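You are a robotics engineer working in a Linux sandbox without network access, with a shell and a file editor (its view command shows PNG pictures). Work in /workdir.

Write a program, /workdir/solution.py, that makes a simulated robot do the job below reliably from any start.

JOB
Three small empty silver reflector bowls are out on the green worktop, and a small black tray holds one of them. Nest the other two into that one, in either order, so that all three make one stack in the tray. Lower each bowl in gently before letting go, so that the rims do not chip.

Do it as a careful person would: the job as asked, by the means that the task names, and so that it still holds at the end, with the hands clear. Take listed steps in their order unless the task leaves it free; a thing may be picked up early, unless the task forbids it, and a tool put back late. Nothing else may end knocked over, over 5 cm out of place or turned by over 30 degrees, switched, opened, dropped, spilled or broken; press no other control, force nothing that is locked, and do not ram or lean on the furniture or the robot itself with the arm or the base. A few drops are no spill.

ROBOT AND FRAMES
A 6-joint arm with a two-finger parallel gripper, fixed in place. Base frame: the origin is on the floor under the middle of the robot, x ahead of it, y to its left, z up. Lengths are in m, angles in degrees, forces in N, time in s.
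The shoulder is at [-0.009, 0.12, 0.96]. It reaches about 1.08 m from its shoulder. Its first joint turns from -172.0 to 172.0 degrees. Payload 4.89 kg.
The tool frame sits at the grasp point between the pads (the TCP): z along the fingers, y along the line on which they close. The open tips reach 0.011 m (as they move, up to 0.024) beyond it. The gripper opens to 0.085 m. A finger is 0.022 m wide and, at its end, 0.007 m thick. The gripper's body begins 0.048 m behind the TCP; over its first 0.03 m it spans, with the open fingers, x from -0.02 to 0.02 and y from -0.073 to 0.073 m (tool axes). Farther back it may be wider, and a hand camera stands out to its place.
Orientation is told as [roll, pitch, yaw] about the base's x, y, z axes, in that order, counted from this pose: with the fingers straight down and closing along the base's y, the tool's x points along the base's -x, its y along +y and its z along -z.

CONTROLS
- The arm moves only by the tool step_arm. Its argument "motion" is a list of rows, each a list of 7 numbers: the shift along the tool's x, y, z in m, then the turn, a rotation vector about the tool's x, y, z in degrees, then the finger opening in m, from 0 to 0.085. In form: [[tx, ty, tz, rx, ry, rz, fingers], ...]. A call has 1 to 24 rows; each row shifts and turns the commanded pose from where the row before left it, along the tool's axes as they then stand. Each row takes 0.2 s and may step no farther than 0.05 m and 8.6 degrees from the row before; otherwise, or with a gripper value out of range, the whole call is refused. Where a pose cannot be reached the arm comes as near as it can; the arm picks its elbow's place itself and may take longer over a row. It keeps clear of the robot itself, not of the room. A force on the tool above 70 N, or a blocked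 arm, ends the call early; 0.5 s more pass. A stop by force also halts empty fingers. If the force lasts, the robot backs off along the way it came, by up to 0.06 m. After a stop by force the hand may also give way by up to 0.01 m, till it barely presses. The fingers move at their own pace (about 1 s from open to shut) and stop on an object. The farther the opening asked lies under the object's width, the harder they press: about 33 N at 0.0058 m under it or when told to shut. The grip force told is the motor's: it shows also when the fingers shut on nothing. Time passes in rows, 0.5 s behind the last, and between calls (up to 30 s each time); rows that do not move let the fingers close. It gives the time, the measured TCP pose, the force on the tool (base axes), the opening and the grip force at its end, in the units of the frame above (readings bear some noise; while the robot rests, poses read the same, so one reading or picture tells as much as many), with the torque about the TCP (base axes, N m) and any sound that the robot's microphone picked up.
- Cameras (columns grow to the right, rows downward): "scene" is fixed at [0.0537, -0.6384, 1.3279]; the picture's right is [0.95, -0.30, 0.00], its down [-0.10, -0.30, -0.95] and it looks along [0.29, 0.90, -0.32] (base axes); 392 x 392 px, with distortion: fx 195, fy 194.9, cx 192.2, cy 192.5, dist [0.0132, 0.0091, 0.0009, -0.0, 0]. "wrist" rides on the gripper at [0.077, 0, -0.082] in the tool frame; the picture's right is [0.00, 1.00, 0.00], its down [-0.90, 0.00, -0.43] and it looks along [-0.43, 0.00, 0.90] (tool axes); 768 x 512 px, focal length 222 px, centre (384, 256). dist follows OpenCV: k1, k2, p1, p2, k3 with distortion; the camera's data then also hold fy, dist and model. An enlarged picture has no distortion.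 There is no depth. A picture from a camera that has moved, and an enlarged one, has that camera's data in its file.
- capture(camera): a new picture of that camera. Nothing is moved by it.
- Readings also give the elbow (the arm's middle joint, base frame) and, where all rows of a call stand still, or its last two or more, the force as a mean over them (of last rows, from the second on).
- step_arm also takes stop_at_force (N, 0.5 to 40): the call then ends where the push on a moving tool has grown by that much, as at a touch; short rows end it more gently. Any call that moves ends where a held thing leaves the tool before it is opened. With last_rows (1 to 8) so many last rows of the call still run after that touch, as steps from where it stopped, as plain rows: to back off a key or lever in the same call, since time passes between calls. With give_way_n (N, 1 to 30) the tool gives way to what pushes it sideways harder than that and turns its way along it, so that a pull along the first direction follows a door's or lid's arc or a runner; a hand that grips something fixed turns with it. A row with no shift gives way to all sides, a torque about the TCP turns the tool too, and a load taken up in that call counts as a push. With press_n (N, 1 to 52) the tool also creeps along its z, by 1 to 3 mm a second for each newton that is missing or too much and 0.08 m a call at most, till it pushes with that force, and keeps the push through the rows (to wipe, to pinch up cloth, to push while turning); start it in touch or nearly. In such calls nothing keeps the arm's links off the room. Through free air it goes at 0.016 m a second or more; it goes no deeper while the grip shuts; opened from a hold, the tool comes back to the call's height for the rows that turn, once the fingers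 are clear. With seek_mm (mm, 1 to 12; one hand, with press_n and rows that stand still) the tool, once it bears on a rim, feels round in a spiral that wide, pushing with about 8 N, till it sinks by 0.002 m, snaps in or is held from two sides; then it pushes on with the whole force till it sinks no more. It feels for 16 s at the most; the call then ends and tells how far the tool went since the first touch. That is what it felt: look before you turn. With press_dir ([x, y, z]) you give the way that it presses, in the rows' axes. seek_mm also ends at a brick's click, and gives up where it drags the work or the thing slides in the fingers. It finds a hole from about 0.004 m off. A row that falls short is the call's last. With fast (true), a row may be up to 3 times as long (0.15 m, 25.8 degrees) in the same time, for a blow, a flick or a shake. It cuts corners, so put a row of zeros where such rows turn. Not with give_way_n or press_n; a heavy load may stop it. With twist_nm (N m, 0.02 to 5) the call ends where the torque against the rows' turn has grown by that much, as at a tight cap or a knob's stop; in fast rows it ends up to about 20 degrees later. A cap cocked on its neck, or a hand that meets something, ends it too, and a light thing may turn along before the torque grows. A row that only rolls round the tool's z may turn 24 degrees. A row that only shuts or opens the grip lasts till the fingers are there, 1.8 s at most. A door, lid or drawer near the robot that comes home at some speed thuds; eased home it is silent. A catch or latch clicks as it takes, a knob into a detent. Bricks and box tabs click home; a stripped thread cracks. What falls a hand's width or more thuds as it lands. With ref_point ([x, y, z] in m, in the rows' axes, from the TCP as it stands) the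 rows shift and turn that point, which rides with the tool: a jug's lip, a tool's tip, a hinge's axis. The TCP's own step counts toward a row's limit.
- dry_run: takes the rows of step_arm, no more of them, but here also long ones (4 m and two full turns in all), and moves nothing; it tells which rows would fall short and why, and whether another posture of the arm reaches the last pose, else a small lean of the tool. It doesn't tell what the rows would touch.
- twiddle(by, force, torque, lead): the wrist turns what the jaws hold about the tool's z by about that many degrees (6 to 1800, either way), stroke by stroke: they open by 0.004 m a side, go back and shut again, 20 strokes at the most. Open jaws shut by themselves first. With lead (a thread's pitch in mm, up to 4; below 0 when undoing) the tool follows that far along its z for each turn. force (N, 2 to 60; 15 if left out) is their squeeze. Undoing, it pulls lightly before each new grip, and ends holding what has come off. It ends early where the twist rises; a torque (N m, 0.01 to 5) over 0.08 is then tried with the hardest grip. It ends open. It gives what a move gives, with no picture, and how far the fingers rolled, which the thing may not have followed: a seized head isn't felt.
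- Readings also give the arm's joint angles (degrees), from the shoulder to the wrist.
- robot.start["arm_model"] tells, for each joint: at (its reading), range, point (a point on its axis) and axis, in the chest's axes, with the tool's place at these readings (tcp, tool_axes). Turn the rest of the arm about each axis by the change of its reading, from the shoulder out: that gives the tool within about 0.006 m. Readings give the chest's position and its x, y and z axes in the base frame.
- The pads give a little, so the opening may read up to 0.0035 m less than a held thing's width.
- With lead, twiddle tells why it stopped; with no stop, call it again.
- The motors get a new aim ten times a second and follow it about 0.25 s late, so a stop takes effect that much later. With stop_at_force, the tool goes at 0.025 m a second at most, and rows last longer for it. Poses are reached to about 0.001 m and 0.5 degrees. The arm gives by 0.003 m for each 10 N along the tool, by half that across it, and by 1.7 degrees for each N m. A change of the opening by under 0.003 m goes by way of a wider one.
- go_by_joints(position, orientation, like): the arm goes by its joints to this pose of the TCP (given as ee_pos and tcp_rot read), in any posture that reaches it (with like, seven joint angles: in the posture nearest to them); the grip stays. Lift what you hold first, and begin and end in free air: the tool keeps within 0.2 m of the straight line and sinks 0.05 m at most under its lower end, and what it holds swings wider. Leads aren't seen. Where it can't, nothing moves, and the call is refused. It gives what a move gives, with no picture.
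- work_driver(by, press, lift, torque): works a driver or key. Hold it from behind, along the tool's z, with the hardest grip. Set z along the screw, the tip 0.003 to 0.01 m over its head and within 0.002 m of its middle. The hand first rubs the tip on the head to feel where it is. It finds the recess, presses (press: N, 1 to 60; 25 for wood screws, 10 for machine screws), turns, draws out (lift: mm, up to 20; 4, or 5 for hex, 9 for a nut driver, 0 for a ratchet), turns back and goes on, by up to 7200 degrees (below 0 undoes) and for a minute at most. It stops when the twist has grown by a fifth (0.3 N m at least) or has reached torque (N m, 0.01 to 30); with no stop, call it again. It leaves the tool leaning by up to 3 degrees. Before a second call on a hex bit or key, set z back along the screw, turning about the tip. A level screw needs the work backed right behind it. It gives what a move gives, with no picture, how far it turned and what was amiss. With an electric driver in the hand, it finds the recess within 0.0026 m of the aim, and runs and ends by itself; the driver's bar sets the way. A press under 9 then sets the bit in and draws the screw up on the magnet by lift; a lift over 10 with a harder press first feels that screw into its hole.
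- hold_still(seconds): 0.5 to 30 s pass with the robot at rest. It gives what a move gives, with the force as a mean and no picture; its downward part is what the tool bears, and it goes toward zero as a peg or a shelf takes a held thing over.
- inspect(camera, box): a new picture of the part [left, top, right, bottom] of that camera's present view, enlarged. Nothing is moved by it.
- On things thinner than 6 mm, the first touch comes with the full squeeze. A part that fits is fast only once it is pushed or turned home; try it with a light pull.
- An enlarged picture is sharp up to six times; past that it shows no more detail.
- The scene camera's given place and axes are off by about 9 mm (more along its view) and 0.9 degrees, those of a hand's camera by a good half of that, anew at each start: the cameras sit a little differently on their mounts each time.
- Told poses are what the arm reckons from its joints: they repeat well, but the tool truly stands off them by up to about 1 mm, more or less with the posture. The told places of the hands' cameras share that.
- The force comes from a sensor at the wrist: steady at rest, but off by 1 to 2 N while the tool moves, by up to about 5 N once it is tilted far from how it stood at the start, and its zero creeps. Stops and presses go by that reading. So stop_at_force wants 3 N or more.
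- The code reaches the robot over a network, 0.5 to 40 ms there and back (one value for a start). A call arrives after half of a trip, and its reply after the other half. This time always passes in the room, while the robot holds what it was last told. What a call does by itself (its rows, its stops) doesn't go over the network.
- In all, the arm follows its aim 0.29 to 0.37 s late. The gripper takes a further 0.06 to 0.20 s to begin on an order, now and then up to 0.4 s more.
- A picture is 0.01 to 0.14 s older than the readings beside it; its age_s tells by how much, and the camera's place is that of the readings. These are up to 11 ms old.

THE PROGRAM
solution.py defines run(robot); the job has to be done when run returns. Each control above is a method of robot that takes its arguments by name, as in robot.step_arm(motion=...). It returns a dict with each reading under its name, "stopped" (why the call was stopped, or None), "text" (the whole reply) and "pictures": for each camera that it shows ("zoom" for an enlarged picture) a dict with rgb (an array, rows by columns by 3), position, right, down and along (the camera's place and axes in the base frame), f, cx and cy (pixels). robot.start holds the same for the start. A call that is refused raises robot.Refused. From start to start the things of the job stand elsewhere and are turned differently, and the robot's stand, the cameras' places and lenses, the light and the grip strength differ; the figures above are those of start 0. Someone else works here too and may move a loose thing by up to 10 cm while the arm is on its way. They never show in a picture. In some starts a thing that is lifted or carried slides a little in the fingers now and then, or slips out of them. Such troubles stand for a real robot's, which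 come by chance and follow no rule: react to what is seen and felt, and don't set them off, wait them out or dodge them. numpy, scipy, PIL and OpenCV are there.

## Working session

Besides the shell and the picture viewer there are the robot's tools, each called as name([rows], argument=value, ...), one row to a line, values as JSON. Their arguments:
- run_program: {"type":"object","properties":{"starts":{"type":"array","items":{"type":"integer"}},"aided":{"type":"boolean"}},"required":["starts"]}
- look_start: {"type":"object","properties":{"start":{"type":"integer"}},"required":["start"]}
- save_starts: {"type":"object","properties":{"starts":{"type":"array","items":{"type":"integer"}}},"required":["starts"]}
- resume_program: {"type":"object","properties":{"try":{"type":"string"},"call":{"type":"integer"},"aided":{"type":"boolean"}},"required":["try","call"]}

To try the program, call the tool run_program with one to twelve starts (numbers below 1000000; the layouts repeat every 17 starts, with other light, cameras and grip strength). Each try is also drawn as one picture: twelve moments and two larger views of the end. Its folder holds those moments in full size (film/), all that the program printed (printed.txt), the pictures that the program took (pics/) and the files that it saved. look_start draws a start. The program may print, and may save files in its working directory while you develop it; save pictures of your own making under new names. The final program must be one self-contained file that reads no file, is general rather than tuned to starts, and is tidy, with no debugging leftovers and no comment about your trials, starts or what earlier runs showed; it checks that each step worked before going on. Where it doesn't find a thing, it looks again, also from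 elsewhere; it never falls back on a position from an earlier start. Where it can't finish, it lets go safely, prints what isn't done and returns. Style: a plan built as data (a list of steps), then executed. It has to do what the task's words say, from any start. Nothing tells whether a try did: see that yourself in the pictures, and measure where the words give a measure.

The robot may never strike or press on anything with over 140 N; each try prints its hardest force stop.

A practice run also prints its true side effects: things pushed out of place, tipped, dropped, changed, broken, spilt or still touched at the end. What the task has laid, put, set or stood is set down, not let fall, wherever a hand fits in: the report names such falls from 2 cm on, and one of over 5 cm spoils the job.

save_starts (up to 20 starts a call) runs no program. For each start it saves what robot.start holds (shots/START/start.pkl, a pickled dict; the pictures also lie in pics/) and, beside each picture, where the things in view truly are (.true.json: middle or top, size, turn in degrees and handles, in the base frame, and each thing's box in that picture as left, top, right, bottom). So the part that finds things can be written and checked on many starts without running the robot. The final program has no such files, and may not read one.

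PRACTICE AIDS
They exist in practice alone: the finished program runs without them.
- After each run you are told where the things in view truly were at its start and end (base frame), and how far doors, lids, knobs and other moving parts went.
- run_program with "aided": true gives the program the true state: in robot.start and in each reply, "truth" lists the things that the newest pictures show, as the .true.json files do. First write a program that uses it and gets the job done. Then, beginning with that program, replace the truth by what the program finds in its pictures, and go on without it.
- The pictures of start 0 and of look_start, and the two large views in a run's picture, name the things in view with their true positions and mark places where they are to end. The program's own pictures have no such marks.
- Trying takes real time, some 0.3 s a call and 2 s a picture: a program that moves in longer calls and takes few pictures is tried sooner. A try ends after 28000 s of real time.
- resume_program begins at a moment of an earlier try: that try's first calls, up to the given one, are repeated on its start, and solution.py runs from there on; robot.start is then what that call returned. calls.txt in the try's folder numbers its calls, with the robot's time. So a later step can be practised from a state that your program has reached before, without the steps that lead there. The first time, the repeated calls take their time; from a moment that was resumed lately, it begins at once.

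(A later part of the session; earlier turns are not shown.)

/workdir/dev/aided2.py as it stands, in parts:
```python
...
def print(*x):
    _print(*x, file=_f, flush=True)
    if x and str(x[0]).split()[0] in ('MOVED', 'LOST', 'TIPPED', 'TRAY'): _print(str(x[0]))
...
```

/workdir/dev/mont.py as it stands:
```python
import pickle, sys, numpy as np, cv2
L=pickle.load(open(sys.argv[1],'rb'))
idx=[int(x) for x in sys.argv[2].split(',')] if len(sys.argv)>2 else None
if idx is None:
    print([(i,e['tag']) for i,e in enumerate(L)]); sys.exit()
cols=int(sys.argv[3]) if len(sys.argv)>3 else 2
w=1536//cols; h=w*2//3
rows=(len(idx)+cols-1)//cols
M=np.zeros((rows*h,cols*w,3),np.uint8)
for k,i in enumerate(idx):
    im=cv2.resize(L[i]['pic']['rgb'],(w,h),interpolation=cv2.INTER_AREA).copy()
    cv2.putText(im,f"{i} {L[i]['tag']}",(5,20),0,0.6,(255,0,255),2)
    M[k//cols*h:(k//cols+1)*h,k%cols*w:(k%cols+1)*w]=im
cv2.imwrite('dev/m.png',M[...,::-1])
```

View /workdir/dev/m.png

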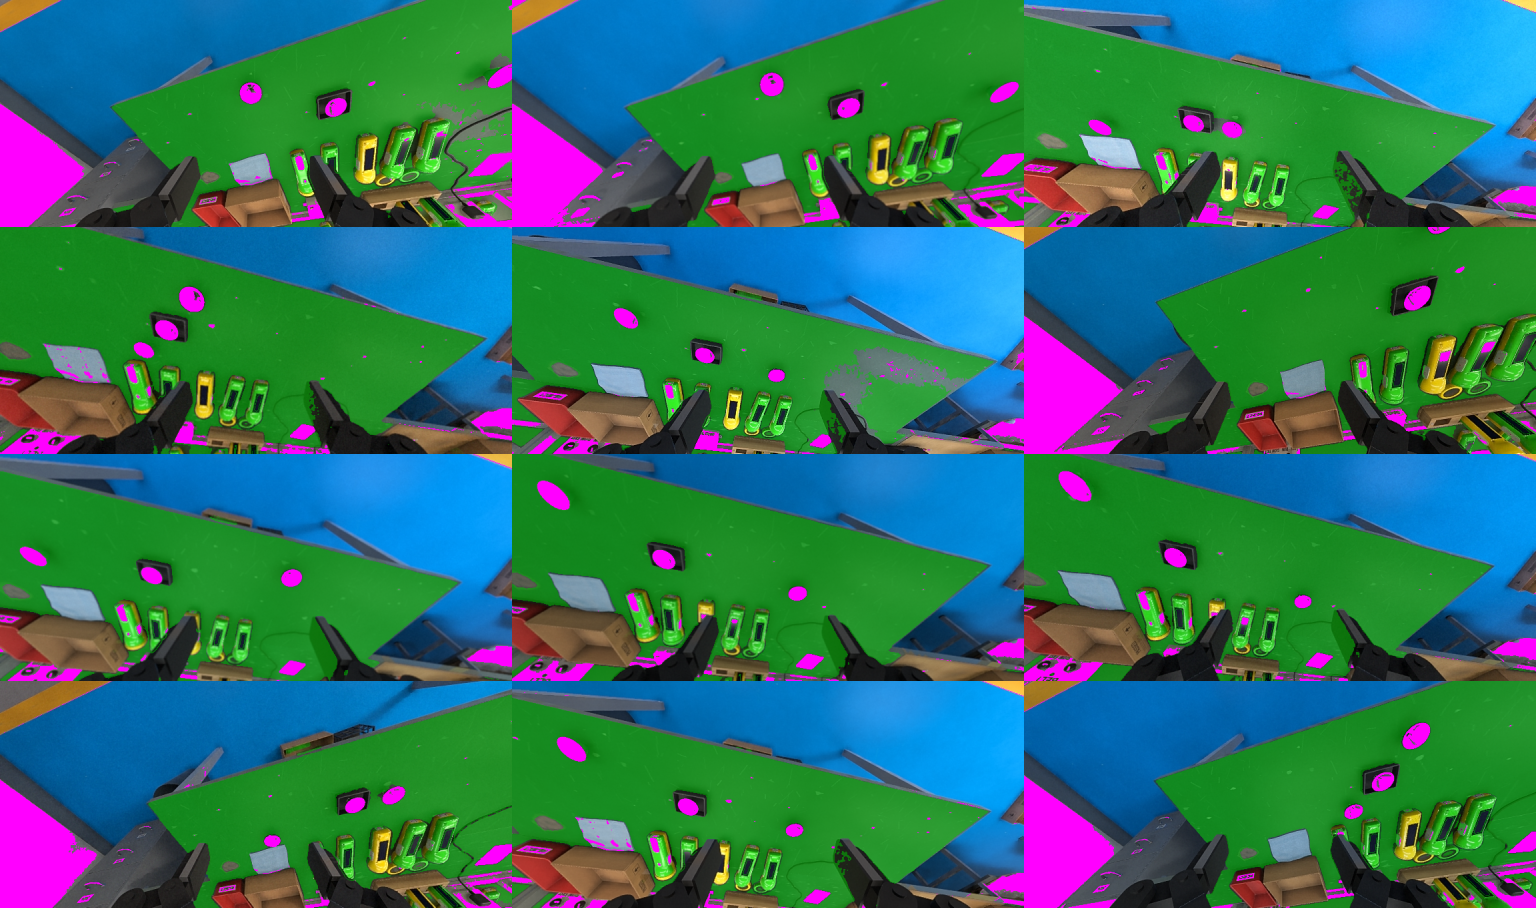

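```bash
cd /workdir && ls -la . dev runs | head -120 && cat dev/lib1.py
```

```text
.:
total 40
drwxr-xr-x  7 agent agent 4096 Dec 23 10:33 .
drwxr-xr-x 22 root  root  4096 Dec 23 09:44 ..
drwxr-xr-x  2 agent agent 4096 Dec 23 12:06 dev
drwxr-xr-x  2 agent agent 4096 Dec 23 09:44 pics
drwxr-xr-x 29 agent agent 4096 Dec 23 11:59 runs
drwxr-xr-x 19 agent agent 4096 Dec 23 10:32 shots
-rw-r--r--  1 agent agent 8958 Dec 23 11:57 solution.py
drwxr-xr-x  3 agent agent 4096 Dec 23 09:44 start0

dev:
total 15340
drwxr-xr-x 2 agent agent    4096 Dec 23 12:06 .
drwxr-xr-x 7 agent agent    4096 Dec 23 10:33 ..
-rw-r--r-- 1 agent agent    8358 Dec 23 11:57 aided1.py
-rw-r--r-- 1 agent agent    8958 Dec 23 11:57 aided2.py
-rw-r--r-- 1 agent agent    2693 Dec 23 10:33 lib0.py
-rw-r--r-- 1 agent agent    4949 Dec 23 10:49 lib1.py
-rw-r--r-- 1 agent agent 1788141 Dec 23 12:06 m.png
-rw-r--r-- 1 agent agent 2954299 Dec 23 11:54 m2.png
-rw-r--r-- 1 agent agent     634 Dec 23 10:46 mont.py
-rw-r--r-- 1 agent agent     675 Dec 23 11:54 mont2.py
-rw-r--r-- 1 agent agent    2076 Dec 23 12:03 mounts.pkl
-rw-r--r-- 1 agent agent     416 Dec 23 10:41 prof.py
-rw-r--r-- 1 agent agent 2480196 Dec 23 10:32 s.png
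-rw-r--r-- 1 agent agent    1024 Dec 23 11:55 t1.py
-rw-r--r-- 1 agent agent    1479 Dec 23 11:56 t2.py
-rw-r--r-- 1 agent agent    1830 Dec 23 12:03 t3.py
-rw-r--r-- 1 agent agent    1052 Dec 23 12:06 t4.py
-rw-r--r-- 1 agent agent    6802 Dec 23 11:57 vis.py
-rw-r--r-- 1 agent agent 3178615 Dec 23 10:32 w_a.png
-rw-r--r-- 1 agent agent 3157038 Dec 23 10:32 w_b.png
-rw-r--r-- 1 agent agent 2045324 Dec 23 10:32 w_c.png

runs:
total 116
drwxr-xr-x 29 agent agent 4096 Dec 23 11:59 .
drwxr-xr-x  7 agent agent 4096 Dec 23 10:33 ..
drwxr-xr-x  3 agent agent 4096 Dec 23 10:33 002_start14
drwxr-xr-x  4 agent agent 4096 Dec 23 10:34 003_start14
drwxr-xr-x  4 agent agent 4096 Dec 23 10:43 004_start14
drwxr-xr-x  4 agent agent 4096 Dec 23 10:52 005_start0
drwxr-xr-x  4 agent agent 4096 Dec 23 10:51 005_start1
drwxr-xr-x  4 agent agent 4096 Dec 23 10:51 005_start10
drwxr-xr-x  4 agent agent 4096 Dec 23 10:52 005_start11
drwxr-xr-x  4 agent agent 4096 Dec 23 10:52 005_start2
drwxr-xr-x  4 agent agent 4096 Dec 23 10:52 005_start3
drwxr-xr-x  4 agent agent 4096 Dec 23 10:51 005_start4
drwxr-xr-x  4 agent agent 4096 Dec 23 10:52 005_start5
drwxr-xr-x  4 agent agent 4096 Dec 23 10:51 005_start6
drwxr-xr-x  4 agent agent 4096 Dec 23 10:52 005_start7
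drwxr-xr-x  4 agent agent 4096 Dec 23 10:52 005_start8
drwxr-xr-x  4 agent agent 4096 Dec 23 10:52 005_start9
drwxr-xr-x  4 agent agent 4096 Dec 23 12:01 006_start12
drwxr-xr-x  4 agent agent 4096 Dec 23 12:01 006_start13
drwxr-xr-x  4 agent agent 4096 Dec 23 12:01 006_start14
drwxr-xr-x  4 agent agent 4096 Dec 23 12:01 006_start15
drwxr-xr-x  4 agent agent 4096 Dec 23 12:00 006_start16
drwxr-xr-x  4 agent agent 4096 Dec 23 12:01 006_start17
drwxr-xr-x  4 agent agent 4096 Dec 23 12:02 006_start18
drwxr-xr-x  4 agent agent 4096 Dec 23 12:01 006_start19
drwxr-xr-x  4 agent agent 4096 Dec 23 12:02 006_start20
drwxr-xr-x  4 agent agent 4096 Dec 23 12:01 006_start21
drwxr-xr-x  4 agent agent 4096 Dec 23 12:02 006_start22
drwxr-xr-x  4 agent agent 4096 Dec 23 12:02 006_start23
import pickle, time
import numpy as np, cv2
from scipy.spatial.transform import Rotation as Rot
np.set_printoptions(precision=4, suppress=True, linewidth=200)
DOWN = np.diag([-1.0, 1.0, -1.0])
UP = np.array([0, 0, 1.0])
def rpy2R(rpy): return Rot.from_euler('xyz', rpy, degrees=True).as_matrix() @ DOWN
def toolR(yaw, lean=0.0, roll=0.0):
    return Rot.from_euler('z', yaw, degrees=True).as_matrix() @ Rot.from_euler('xy', [roll, -lean], degrees=True).as_matrix() @ DOWN
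def tip_reach(gap):
    return 0.0107 - 0.0434 + np.sqrt(0.0571**2 - (0.0371 - (0.085 - gap) / 2)**2)
class Kin:
    def __init__(s, start):
        m = start['arm_model']
        s.idx = [i for i, a in enumerate(m['axis']) if np.linalg.norm(a) > 0.5]
        o = np.array(start['chest position']); 
        s.at = np.radians(m['at'])[s.idx]; s.range = np.radians(m['range'])[s.idx]
        s.point = np.array(m['point'])[s.idx] + o; s.axis = np.array(m['axis'])[s.idx]
        s.tcp = np.array(m['tcp']) + o; s.axes = np.array(m['tool_axes']).T
    def fk(s, q):
        R, t, P, A = np.eye(3), np.zeros(3), [], []
        for p, a, d in zip(s.point, s.axis, q - s.at):
            P.append(R @ p + t); A.append(R @ a)
            Rj = cv2.Rodrigues(a * d)[0]
            t = t + R @ (p - Rj @ p); R = R @ Rj
        return R @ s.tcp + t, R @ s.axes, np.array(P), np.array(A)
    def ik(s, pos, rot):
        q = s.at.copy()
        for _ in range(60):
            p, R, P, A = s.fk(q)
            e = np.r_[pos - p, 0.3 * cv2.Rodrigues(rot @ R.T)[0].ravel()]
            if np.linalg.norm(e) < 3e-4: return q
            J = np.r_[np.cross(A, p - P).T, 0.3 * A.T]
            dq = np.linalg.solve(J.T @ J + 1e-4 * np.eye(6), J.T @ e)
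            q = np.clip(q + dq * min(1, 0.4 / np.abs(dq).max()), s.range[:, 0] + np.radians([5, 5, 16, 5, 5, 5]), s.range[:, 1] - np.radians(5))
        return None
    def bearing(s, p): return np.degrees(np.arctan2(p[1] - s.point[0][1], p[0] - s.point[0][0]))
class Arm:
    def __init__(s, robot):
        s.r = robot; s.last = robot.start; s.gap = 0.085; s.log = []; s.truth = robot.start.get('truth')
        s.cp, s.cR = s.p, s.R; s.kin = Kin(robot.start); s.verbose = True
    @property
    def p(s): return np.array(s.last['ee_pos'], float)
    @property
    def R(s): return rpy2R(s.last['tcp_rot'])
    def rows(s, p, R, step=0.04, turn=8.0):
        p0, R0 = s.cp, s.cR
        rv = Rot.from_matrix(R0.T @ R).as_rotvec()
        n = int(max(1, np.ceil(np.linalg.norm(p - p0) / step), np.ceil(np.degrees(np.linalg.norm(rv)) / turn)))
        out = []
        for i in range(n):
            Ri = R0 @ Rot.from_rotvec(rv * i / n).as_matrix()
            out.append([*map(float, Ri.T @ (p - p0) / n), *map(float, np.degrees(rv) / n), s.gap])
        return out
    def step(s, rows, **kw):
        s.last = l = s.r.step_arm(motion=rows, **kw)
        for r in rows:
            s.cp = s.cp + s.cR @ r[:3]; s.cR = s.cR @ Rot.from_rotvec(r[3:6], degrees=True).as_matrix()
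        err = (s.p - s.cp) * 1000; aerr = Rot.from_matrix(s.R @ s.cR.T).as_rotvec(degrees=True)
        if l['stopped']: s.cp, s.cR = s.p, s.R
        if 'truth' in l: s.truth = l['truth']
        extra = {k: v for k, v in l.items() if 'sound' in k or 'hear' in k}
        if s.verbose: print('  t=%.1f' % l['time'], l['ee_pos'], 'err', err.round(1), aerr.round(1), 'F', l['contact_force'], 'gap', l['finger_gap'], l['grip_force'], l['stopped'], extra)
        return l
    def go(s, p, R, step=0.04, **kw):
        rows = s.rows(np.array(p, float), R, step)
        for i in range(0, len(rows), 24):
            r = s.step(rows[i:i + 24], **kw)
            if r['stopped']: break
        return r
    def grip(s, gap):
        s.gap = gap
        return s.step([[0, 0, 0, 0, 0, 0, gap]])
    def keep(s, tag, reply, cam):
        pic = dict(reply['pictures'][cam])
        if 'truth' in reply: s.truth = reply['truth']
        s.log.append(dict(tag=tag, pic=pic, ee_pos=s.last['ee_pos'], tcp_rot=s.last['tcp_rot'], gap=s.last['finger_gap'], truth=reply.get('truth')))
        return pic
    def snap(s, tag):
        return s.keep(tag, s.r.capture(camera='wrist'), 'wrist')
    def zoom(s, tag, P, rad=0.04):
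        c = s.R.T @ (np.asarray(P) - s.p) - [0.077, 0, -0.082]
        z = c @ [-0.43, 0, 0.903]; u = 384 + 222.2 * c[1] / z; v = 256 + 222.2 * (c @ [-0.903, 0, -0.43]) / z
        h = rad * 222.2 / z
        box = [max(0, u - h), max(0, v - h), min(768, u + h), min(512, v + h)]
        return s.keep(tag, s.r.inspect(camera='wrist', box=[int(b) for b in box]), 'zoom')
    def bowls(s): return [(np.array(t['centre']), t['tilt']) for t in s.truth if t['name'] == 'reflector']
    def save(s):
        pickle.dump(s.log, open('log.pkl', 'wb'))
def proj(pic, P):
    d = np.asarray(P, float) - pic['position']
    z = d @ pic['along']
    return np.stack([pic['cx'] + pic['f'] * (d @ pic['right']) / z, pic['cy'] + pic['f'] * (d @ pic['down']) / z], -1)
```

```bash
cd /workdir && cat dev/vis.py && echo ------------- && sed -n '/^def run/,$p' dev/aided2.py && echo ------- && cat dev/t4.py
```

```text
import cv2
import numpy as np
from scipy.optimize import least_squares
from scipy.spatial.transform import Rotation

UP = np.array([0.0, 0.0, 1.0])
RIM_OUTER = 0.02285
RIM_INNER = 0.02025
RIM_THICK = 0.0015


def unit(v):
    return v / np.linalg.norm(v, axis=-1, keepdims=True)


def turn(rotvec):
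    return cv2.Rodrigues(np.asarray(rotvec, float))[0]


def frame_of(axis):
    """The shortest turn that takes the vertical to this axis."""
    side = np.cross(UP, axis)
    size = np.linalg.norm(side)
    return turn(side / size * np.arctan2(size, axis[2]) if size > 1e-9 else [np.pi * (axis[2] < 0), 0, 0])


class View:
    def __init__(self, picture, mount):
        self.picture = picture
        self.rgb = picture["rgb"]
        self.f = picture["f"]
        self.middle = np.array([picture["cx"], picture["cy"]]) - 0.5
        told = np.array([picture["right"], picture["down"], picture["along"]]).T
        self.pos = picture["position"] + told @ mount[:3]
        self.axes = told @ turn(mount[3:6])

    def project(self, points):
        local = (points - self.pos) @ self.axes
        return self.middle + self.f * local[..., :2] / np.maximum(local[..., 2:], 1e-3)

    def ray(self, pixels):
        flat = (np.asarray(pixels, float) - self.middle) / self.f
        return np.concatenate([flat, np.ones_like(flat[..., :1])], -1) @ self.axes.T

    def depth(self, point):
        return (point - self.pos) @ self.axes[:, 2]

    def sample(self, image, pixels):
        pixels = pixels.astype(np.float32)
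        return cv2.remap(image, pixels[..., 0], pixels[..., 1], cv2.INTER_LINEAR, borderMode=cv2.BORDER_REPLICATE)


def tones(view, centre, cell):
    """The picture with evened-out contrast, smoothed for sampling at this spacing."""
    image = np.sqrt(view.rgb.astype(np.float32) / 255 + 0.02)
    return cv2.GaussianBlur(image, (0, 0), max(0.6, 0.5 * cell * view.f / view.depth(centre)))


def ring_kernel(scale, cell):
    half = int(RIM_OUTER * scale / cell) + 3
    y, x = np.mgrid[-half:half + 1, -half:half + 1] * cell
    radius, angle = np.hypot(x, y), np.arctan2(y, x)
    weight = sum(share * np.exp(-0.5 * ((radius - r * scale) / (0.6 * cell)) ** 2)
                 for r, share in ((RIM_OUTER, 1.0), (RIM_INNER, 0.6)))
    weight /= weight.sum()
    return np.float32(weight * np.cos(2 * angle)), np.float32(weight * np.sin(2 * angle))


def search_rim(view, centre, axes, slack, scales):
    cell = 0.0006
    image = tones(view, centre, cell)
    half = int((RIM_OUTER * max(scales) + slack) / cell) + 4
    y, x = np.mgrid[-half:half + 1, -half:half + 1] * cell
    kernels = [ring_kernel(s, cell) for s in scales]
    found = []
    for axis in axes:
        frame = frame_of(axis)
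        grid = centre + x[..., None] * frame[:, 0] + y[..., None] * frame[:, 1]
        flat = view.sample(image, view.project(grid))
        gx, gy = (cv2.Sobel(flat, cv2.CV_32F, *order) / 8 for order in ((1, 0), (0, 1)))
        power = (gx * gx + gy * gy).sum(2) + 0.02 ** 2
        field = (gx * gx - gy * gy).sum(2) / power, 2 * (gx * gy).sum(2) / power
        best = None
        for scale, kernel in zip(scales, kernels):
            score = sum(cv2.filter2D(f, -1, k, borderType=cv2.BORDER_CONSTANT) for f, k in zip(field, kernel))
            score[np.hypot(x, y) > slack] = -1
            at = np.unravel_index(score.argmax(), score.shape)
            if best is None or score[at] > best[0]:
                best = (float(score[at]), view.pos + (grid[at] - view.pos) / scale, axis)
        found.append(best)
    return sorted(found, key=lambda f: -f[0])


ANGLES = np.linspace(0, 2 * np.pi, 100, endpoint=False)
RING = np.stack([np.cos(ANGLES), np.sin(ANGLES), 0 * ANGLES], -1)
RIM_POINTS = np.concatenate([RING * RIM_OUTER, RING * RIM_INNER])


class Edges:
    """Where a picture shows the two edges of a rim, sought across their expected outline."""

    def __init__(self, view, centre, axis, reach):
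        self.picture = view.picture
        frame = frame_of(axis)
        expected = view.project(centre + RIM_POINTS @ frame.T)
        along = unit(view.project(centre + (RIM_POINTS + 0.01 * np.cross(UP, RIM_POINTS)) @ frame.T) - expected)
        across = along[:, ::-1] * [1, -1]
        self.pixel = view.depth(centre) / view.f
        span = max(reach / self.pixel, 1.5)
        steps = np.arange(-np.ceil(2 * span) - 2, np.ceil(2 * span) + 2.5) / 2
        image = cv2.GaussianBlur(view.rgb.astype(np.float32), (0, 0), 0.8)
        profile = sum(view.sample(image, (expected + side * along)[:, None] + steps[:, None] * across[:, None])
                      for side in (-1.5, 0, 1.5)) / 3
        slope = np.linalg.norm(profile[:, 2:] - profile[:, :-2], axis=2)
        steps = steps[1:-1]
        peak = (slope[:, 1:-1] >= slope[:, 2:]) & (slope[:, 1:-1] > slope[:, :-2])
        merit = peak * np.sqrt(slope[:, 1:-1]) * np.exp(-0.5 * (steps[1:-1] / span) ** 2)
        best = merit.argmax(1) + 1
        before, top, after = (slope[np.arange(len(best)), best + k] for k in (-1, 0, 1))
        shift = steps[best] + 0.25 * (before - after) / np.minimum(before - 2 * top + after, -1e-6)
        inside = ((expected > 2) & (expected < np.array(view.rgb.shape[1::-1]) - 3)).all(1)
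        self.weight = np.clip((top - 4) / 12, 0, 1) * (merit.max(1) > 0) * inside
        self.found = expected + np.clip(shift, -span, span)[:, None] * across
        self.across = across

    def misses(self, view, centre, axis):
        expected = view.project(centre + RIM_POINTS @ frame_of(axis).T)
        return ((expected - self.found) * self.across).sum(1) * self.pixel


def fit_rim(view, centre, axis, free):
    for reach in (0.0012, 0.0007, 0.0005):
        edges = Edges(view, centre, axis, reach)
        frame = frame_of(axis)

        def pose(x):
            return centre + x[:3], (frame @ unit(np.r_[x[3:] / RIM_OUTER, 1]) if free else axis)

        fit = least_squares(lambda x: np.r_[edges.weight * edges.misses(view, *pose(x)), 0.02 * x] * 1000,
                            np.zeros(5 if free else 3), loss="cauchy", f_scale=reach * 250, x_scale=0.001, max_nfev=20)
        centre, axis = pose(fit.x)
    near = np.abs(edges.misses(view, centre, axis)) < max(0.0003, 0.6 * edges.pixel)
    return centre, axis, float(np.mean(near * edges.weight)), edges


def fit_mount(sightings, centre, mount):
    spread = np.array([0.008, 0.008, 0.012, 0.012, 0.012, 0.012])

    def misses(x):
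        return [e.weight * e.misses(View(e.picture, x[:6]), x[6:], UP) for e in sightings]

    x = np.r_[mount, centre]
    for loss in ("linear", "cauchy"):
        x = least_squares(lambda x: np.r_[np.concatenate(misses(x)) / 0.0003, x[:6] / spread], x, loss=loss, x_scale=0.001).x
    return x[:6], x[6:], [float(np.median(np.abs(m[m != 0]))) for m in misses(x)]
-------------
def run(robot):
    a = Arm(robot)
    try: job(a)
    finally: a.save()
def job(a):
    k = a.kin
    seen = []
    for b in (28, 58):
        a.go([0.06 + 0.74 * np.cos(np.radians(b)), 0.74 * np.sin(np.radians(b)), 1.03], toolR(b, 10))
        a.snap('survey')
        for c, t in a.bowls():
            if all(np.linalg.norm(c - o) > 0.03 for o in seen): seen.append(c)
    print('SEEN', seen)
    tray = [c for c in seen if c[2] > 0.775][0] + 0.013 * UP
    def near(p):
        c, t = min(a.bowls(), key=lambda b: np.linalg.norm(b[0] + 0.013 * UP - p))
        return c + 0.013 * UP, t
    def show(tag):
        print('TRUTH', tag, [((a.R.T @ (c - a.p) * 1000).round(1).tolist(), t) if np.linalg.norm(c - a.p) < 0.045 else (c.tolist(), t) for c, t in a.bowls()])
    b = k.bearing(tray)
    for dy, lean, roll, d, side in ((0, 10, 0, 0.14, 0), (-60, 15, 0, 0.06, 0.0), (0, 10, -25, 0.06, 0), (0, 10, 25, 0.06, 0), (60, 15, 0, 0.06, 0.0), (0, 25, 0, 0.05, 0), (0, 0, 0, 0.04, 0)):
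        R = toolR(b + dy, lean, roll)
        p = tray - R @ [-0.01, 0, d + 0.02]
        if k.ik(p, R) is None: print('unreachable', dy, lean); continue
        a.go(p, R); a.zoom('cal', tray); show('cal')
    n = 0
    for rim in [c + 0.013 * UP for c in seen if c[2] < 0.775]:
      for attempt in range(3):
        for _ in range(3):
            for lean in (0, 8, 15, 22, 30):
                R = toolR(k.bearing(rim), lean)
                if k.ik(rim - R[:, 2] * 0.017 + 0.05 * UP, R) is not None: break
            print('LEAN', lean)
            a.gap = 0.062
            a.go(rim - R[:, 2] * 0.017 + 0.05 * UP, R); a.zoom('hover', rim); show('hover')
            new, t = near(rim); moved = np.linalg.norm(new - rim) > 0.004; rim = new
            if not moved: break
            print('MOVED')
        if t > 20: print('TIPPED'); break
        hold = np.array([0, 0, tip_reach(0.046) - 0.0045])
        a.go(rim - R @ hold, R, step=0.02); a.zoom('pre', rim); show('pre')
        if np.linalg.norm(near(rim)[0] - rim) > 0.004:
            print('MOVED late'); a.go(a.cp + 0.05 * UP, R); continue
        a.grip(0.040)
        r = a.go(a.cp + 0.045 * UP, R, step=0.015); a.zoom('lift', a.p + a.R @ hold); show('lift')
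        R2 = toolR(k.bearing(tray), lean)
        top = tray + 0.0067 * n * UP
        if not r['stopped']:
            r = a.go(top + 0.034 * UP - R2 @ hold, R2, step=0.02); a.zoom('over', top + 0.015 * UP, 0.05); show('over')
        if r['stopped'] or a.last['finger_gap'] < 0.042:
            print('LOST', r['text']); a.r.hold_still(seconds=1); a.snap('lostw'); show('lost'); rim = near(a.p - 0.06 * UP)[0]
            a.grip(0.062); a.go(a.cp + 0.03 * UP, a.cR)
            continue
        new = [c for c, t in a.bowls() if abs(c[2] - 0.777) < 0.0015]
        if new and np.linalg.norm(new[0][:2] - tray[:2]) > 0.003:
            print('TRAY MOVED'); tray = new[0] + 0.013 * UP; top = tray + 0.0067 * n * UP
            a.go(top + 0.034 * UP - R2 @ hold, R2, step=0.02)
        r = a.go(top + 0.014 * UP - R2 @ hold, R2, step=0.004, stop_at_force=3); a.zoom('low', top + 0.01 * UP); show('low')
        if not r['stopped']: r = a.go(top + 0.003 * UP - R2 @ hold, R2, step=0.0005, stop_at_force=3)
        a.zoom('seat', top + 0.007 * UP); show('seat')
        a.grip(0.056)
        a.go(a.cp + 0.05 * UP, R2, step=0.02); a.zoom('after', top + 0.007 * UP); show('after')
        n += 1
        break

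    a.gap = 0.046
    spot = tray + np.array([0.055, -0.055, 0])
    R = toolR(k.bearing(spot))
    if k.ik(spot + 0.05 * UP, R) is not None:
        a.go(spot + 0.06 * UP, R); a.go(np.r_[spot[:2], 0.786], R, step=0.02)
        a.go(np.r_[spot[:2], 0.777], R, step=0.0004, stop_at_force=3)
        print('TOUCH', a.p[2], a.last['finger_gap'], a.last['contact_force'][2])
        a.go(spot + 0.06 * UP, R)
-------
import pickle, glob, sys, time, re
exec(open('dev/vis.py').read())
def worktop_mask(rgb):
    r, g, b = cv2.split(cv2.GaussianBlur(rgb.astype(np.float32), (0, 0), 1.2) + 4)
    green = (g > 1.12 * r) & (g > 1.0 * b) & (g < 1.6 * b) & (2 * g > 1.14 * (r + b))
    return green
def silver_mask(rgb, green):
    im = cv2.GaussianBlur(rgb.astype(np.float32), (0, 0), 0.7)
    level = np.median(im[..., 1][green])
    low, high = im.min(2), im.max(2)
    return (low > 1.25 * level) & (high - low < 0.2 * high), level
mounts=pickle.load(open('dev/mounts.pkl','rb'))
ims=[]
for s in [0,2,3,5,9,10,13,17,19,20,21,22]:
    L=pickle.load(open(glob.glob(f'runs/00[56]_start{s}/log.pkl')[0],'rb'))
    e=L[s%2]; rgb=e['pic']['rgb']; g=worktop_mask(rgb); sm,level=silver_mask(rgb,g)
    print(s,level,np.median(rgb[g],0))
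    o=rgb.copy(); o[g]=(0.5*o[g]+[0,100,0]); o[sm]=(255,0,255)
    ims.append(cv2.resize(o[60:400],None,fx=2/3,fy=2/3,interpolation=cv2.INTER_AREA))
cv2.imwrite('dev/m.png',np.vstack([np.hstack(ims[i:i+3]) for i in range(0,12,3)])[...,::-1])
```

View /workdir/start0/pics/000_wrist.png

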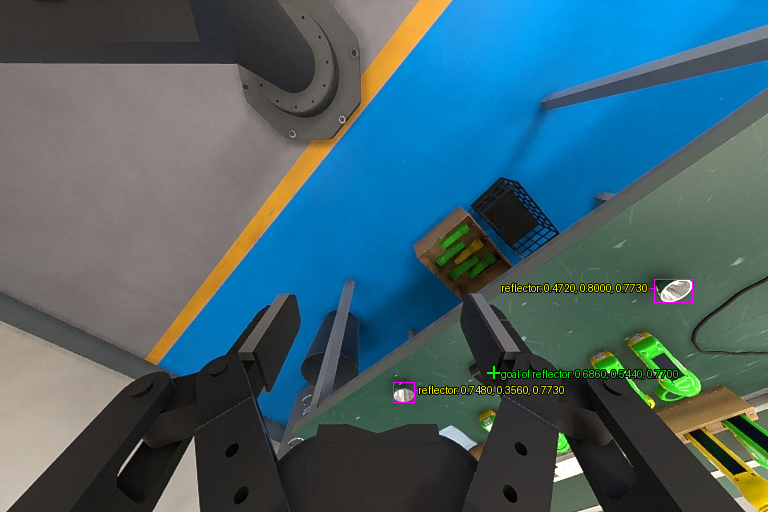

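View /workdir/start0/pics/000_scene.png

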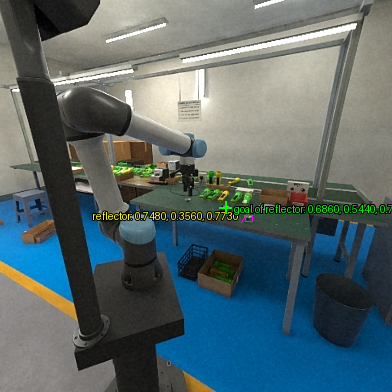

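```bash
cd /workdir && cat dev/t3.py dev/mont2.py && python3 -c "
import pickle
L=pickle.load(open('runs/006_start13/log.pkl','rb'))
print([e['tag'] for e in L])
print(L[0]['truth'])
print({k:v for k,v in L[2]['pic'].items() if k!='rgb'})
s=pickle.load(open('shots/3/start.pkl','rb'))
print(s.keys()); print(s['arm_model'])
"; nproc; python3 dev/mont2.py 'runs/006_*' survey 0 3
```

```text
import pickle, glob, sys, time, re
exec(open('dev/vis.py').read())
np.set_printoptions(precision=1, suppress=True, linewidth=200)
def tip_reach(gap): return 0.0107 - 0.0434 + np.sqrt(0.0571**2 - (0.0371 - (0.085 - gap) / 2)**2)
mounts=pickle.load(open('dev/mounts.pkl','rb'))
for s in range(12,24):
    L=pickle.load(open(f'runs/006_start{s}/log.pkl','rb')); txt=open(f'runs/006_start{s}/dbg.txt').read()
    z,g,F=map(float,re.search(r'TOUCH (\S+) (\S+) (\S+)',txt).groups()); table=z-tip_reach(g)
    S=[]
    for e in [e for e in L if e['tag']=='cal']:
        c=[np.array(t['centre']) for t in e['truth'] if t['name']=='reflector' and t['centre'][2]>0.775][0]+0.013*UP
        v=View(e['pic'],np.zeros(6))
        sc,cc,ax=search_rim(v,c,[UP],0.018,np.arange(0.84,1.17,0.015))[0]
        cc,ax,ql,ed=fit_rim(v,cc,UP,True); S.append(ed)
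    out=[]
    for sub in ([0,1,2,3,4,5,6],[0,1,2,3,4],[0,1,4,5,6],[1,2,3,4],[0,1,2,3,4,5]):
        m,cc,res=fit_mount([S[i] for i in sub if i<len(S)],c,np.zeros(6)); out.append((cc[2]-0.030-table)*1000)
        if len(sub)==7: mounts[s]=m
    hs=[]
    for e in L:
        if e['tag'] in('hover','pre'):
            B=[np.array(t['centre'])+0.013*UP for t in e['truth'] if t['name']=='reflector']
            b=min(B,key=lambda b:np.linalg.norm(b[:2]-e['ee_pos'][:2]))
            v=View(e['pic'],mounts[s])
            sc,c2,ax=search_rim(v,b,[UP],0.01,np.arange(0.94,1.07,0.015))[0]
            c2,ax,ql,ed=fit_rim(v,c2,UP,False); hs.append((c2[2]-0.026-table)*1000)
    tl=[max(t['tilt'] for t in e['truth'] if t['name']=='reflector') for e in L if e['tag'] in ('lift','over','low','seat')]
    print(s,len(S),'touch %.1f F%.1f'%((table-0.76)*1000,F),'cal-touch',np.array(out),'bowls',np.array(hs),'tilts',tl,'mount',mounts[s][:3]*1000)
pickle.dump(mounts,open('dev/mounts.pkl','wb'))
import pickle, sys, glob, numpy as np, cv2
pat, tag, nth, cols = sys.argv[1], sys.argv[2], int(sys.argv[3]), int(sys.argv[4])
ims=[]
for f in sorted(glob.glob(pat)):
    L=[e for e in pickle.load(open(f+'/log.pkl','rb')) if e['tag']==tag]
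    if len(L)>nth: ims.append((f.split('/')[-1],L[nth]['pic']['rgb']))
w=1536//cols; h=w*2//3
rows=(len(ims)+cols-1)//cols
M=np.zeros((rows*h,cols*w,3),np.uint8)
for k,(n,im) in enumerate(ims):
    im=cv2.resize(im,(w,h),interpolation=cv2.INTER_AREA).copy()
    cv2.putText(im,n,(5,20),0,0.6,(255,0,255),2)
    M[k//cols*h:(k//cols+1)*h,k%cols*w:(k%cols+1)*w]=im
cv2.imwrite(sys.argv[5] if len(sys.argv)>5 else 'dev/m.png',M[...,::-1])
['survey', 'survey', 'cal', 'cal', 'cal', 'cal', 'cal', 'cal', 'cal', 'hover', 'pre', 'lift', 'over', 'low', 'seat', 'after', 'hover', 'pre', 'lift', 'over', 'low', 'seat', 'after']
[{'name': 'reflector', 'centre': [0.436, 0.766, 0.773], 'size': [0.046, 0.046, 0.026], 'yaw': 26.0, 'tilt': 0, 'foot_top_z': [0.76, 0.786]}, {'name': 'reflector', 'centre': [0.721, 0.58, 0.777], 'size': [0.046, 0.046, 0.026], 'yaw': -45.0, 'tilt': 0, 'foot_top_z': [0.764, 0.79]}, {'name': 'reflector', 'centre': [0.912, 0.406, 0.773], 'size': [0.046, 0.046, 0.026], 'yaw': 26.0, 'tilt': 0, 'foot_top_z': [0.76, 0.786]}, {'name': 'bit box', 'centre': [0.721, 0.58, 0.771], 'size': [0.075, 0.06, 0.022], 'yaw': -45.0, 'tilt': 0, 'foot_top_z': [0.76, 0.782]}]
{'position': array([0.6248, 0.4945, 1.0136]), 'right': array([-6.567e-01,  7.541e-01,  5.000e-04]), 'down': array([0.6132, 0.5335, 0.5825]), 'along': array([ 0.4391,  0.3828, -0.8128]), 'f': 1625.5, 'cx': 384.0, 'cy': 424.2, 'age_s': 0.05}
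dict_keys(['stopped', 'text', 'time', 'ee_pos', 'tcp_rot', 'contact_force', 'wrist_torque', 'finger_gap', 'grip_force', 'joint angles', 'elbow', 'chest position', 'chest axes', 'pictures', 'arm_model'])
{'at': [47.34, -9.17, 0.0, 104.11, 94.98, 89.95, 47.43], 'range': [[-170.0, 170.0], [-95.0, 112.0], [0.0, 0.0], [2.0, 164.0], [-66.0, 273.0], [-170.0, 170.0], [-175.0, 175.0]], 'point': [[0.06, 0.0, 0.0], [-0.0415, 0.0935, 0.0], [-0.0415, 0.0935, 0.0], [0.009, -0.045, 0.4196], [0.2736, 0.2422, 0.3858], [0.1802, 0.3282, 0.3858], [0.248, 0.4019, 0.2858]], 'axis': [[0.0, 0.0, 1.0], [-0.7354, 0.6777, 0.0], [0.0, 0.0, 0.0], [-0.7354, 0.6777, 0.0], [0.7354, -0.6777, 0.0], [-0.6777, -0.7354, -0.0005], [-0.0003, 0.001, -1.0]], 'slides': [False, False, False, False, False, False, False], 'tcp': [0.2479, 0.402, 0.1438], 'tool_axes': [[-1.0, 0.0016, 0.0003], [0.0016, 1.0, 0.001], [-0.0003, 0.001, -1.0]]}
2
```

View /workdir/dev/m.png

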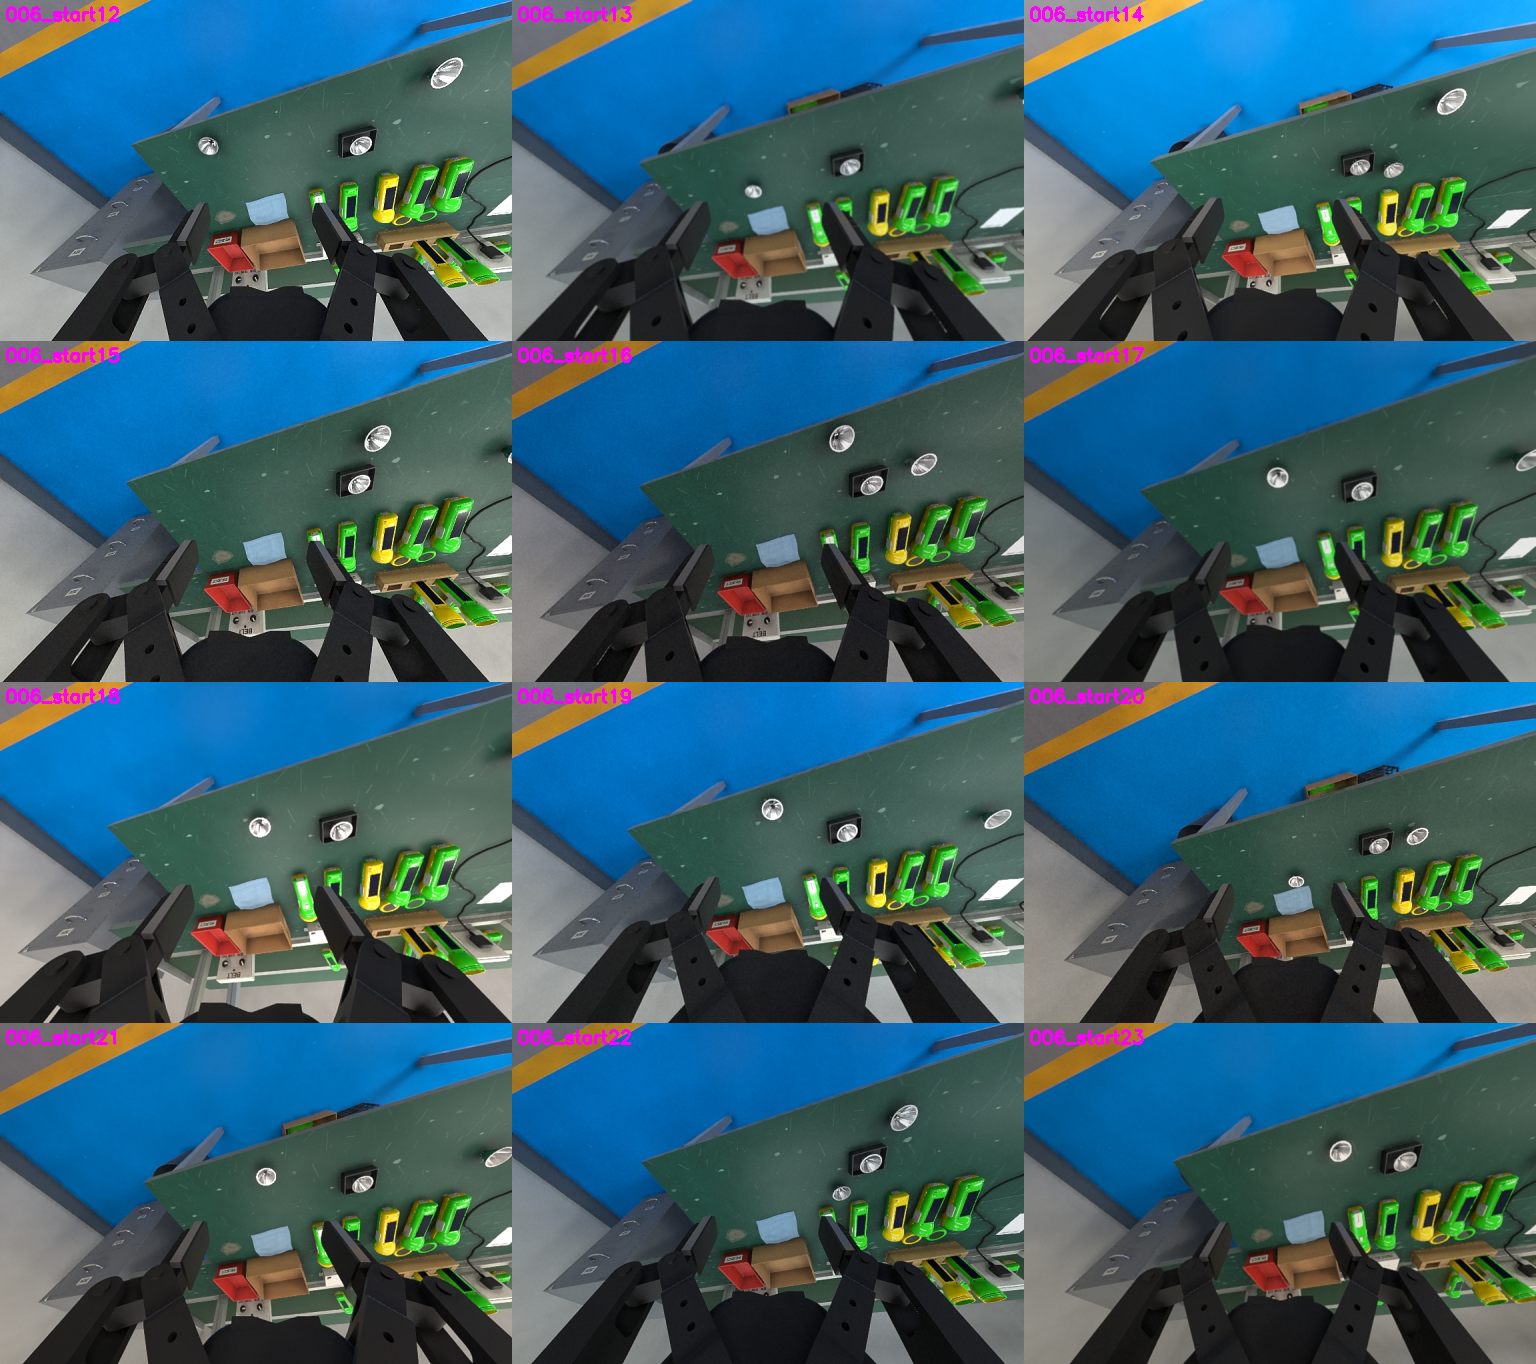

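```bash
cd /workdir && python3 dev/mont.py runs/006_start13/log.pkl 9,10,11,12,13,14,15,19,22 3
```

```text
(no output)
```

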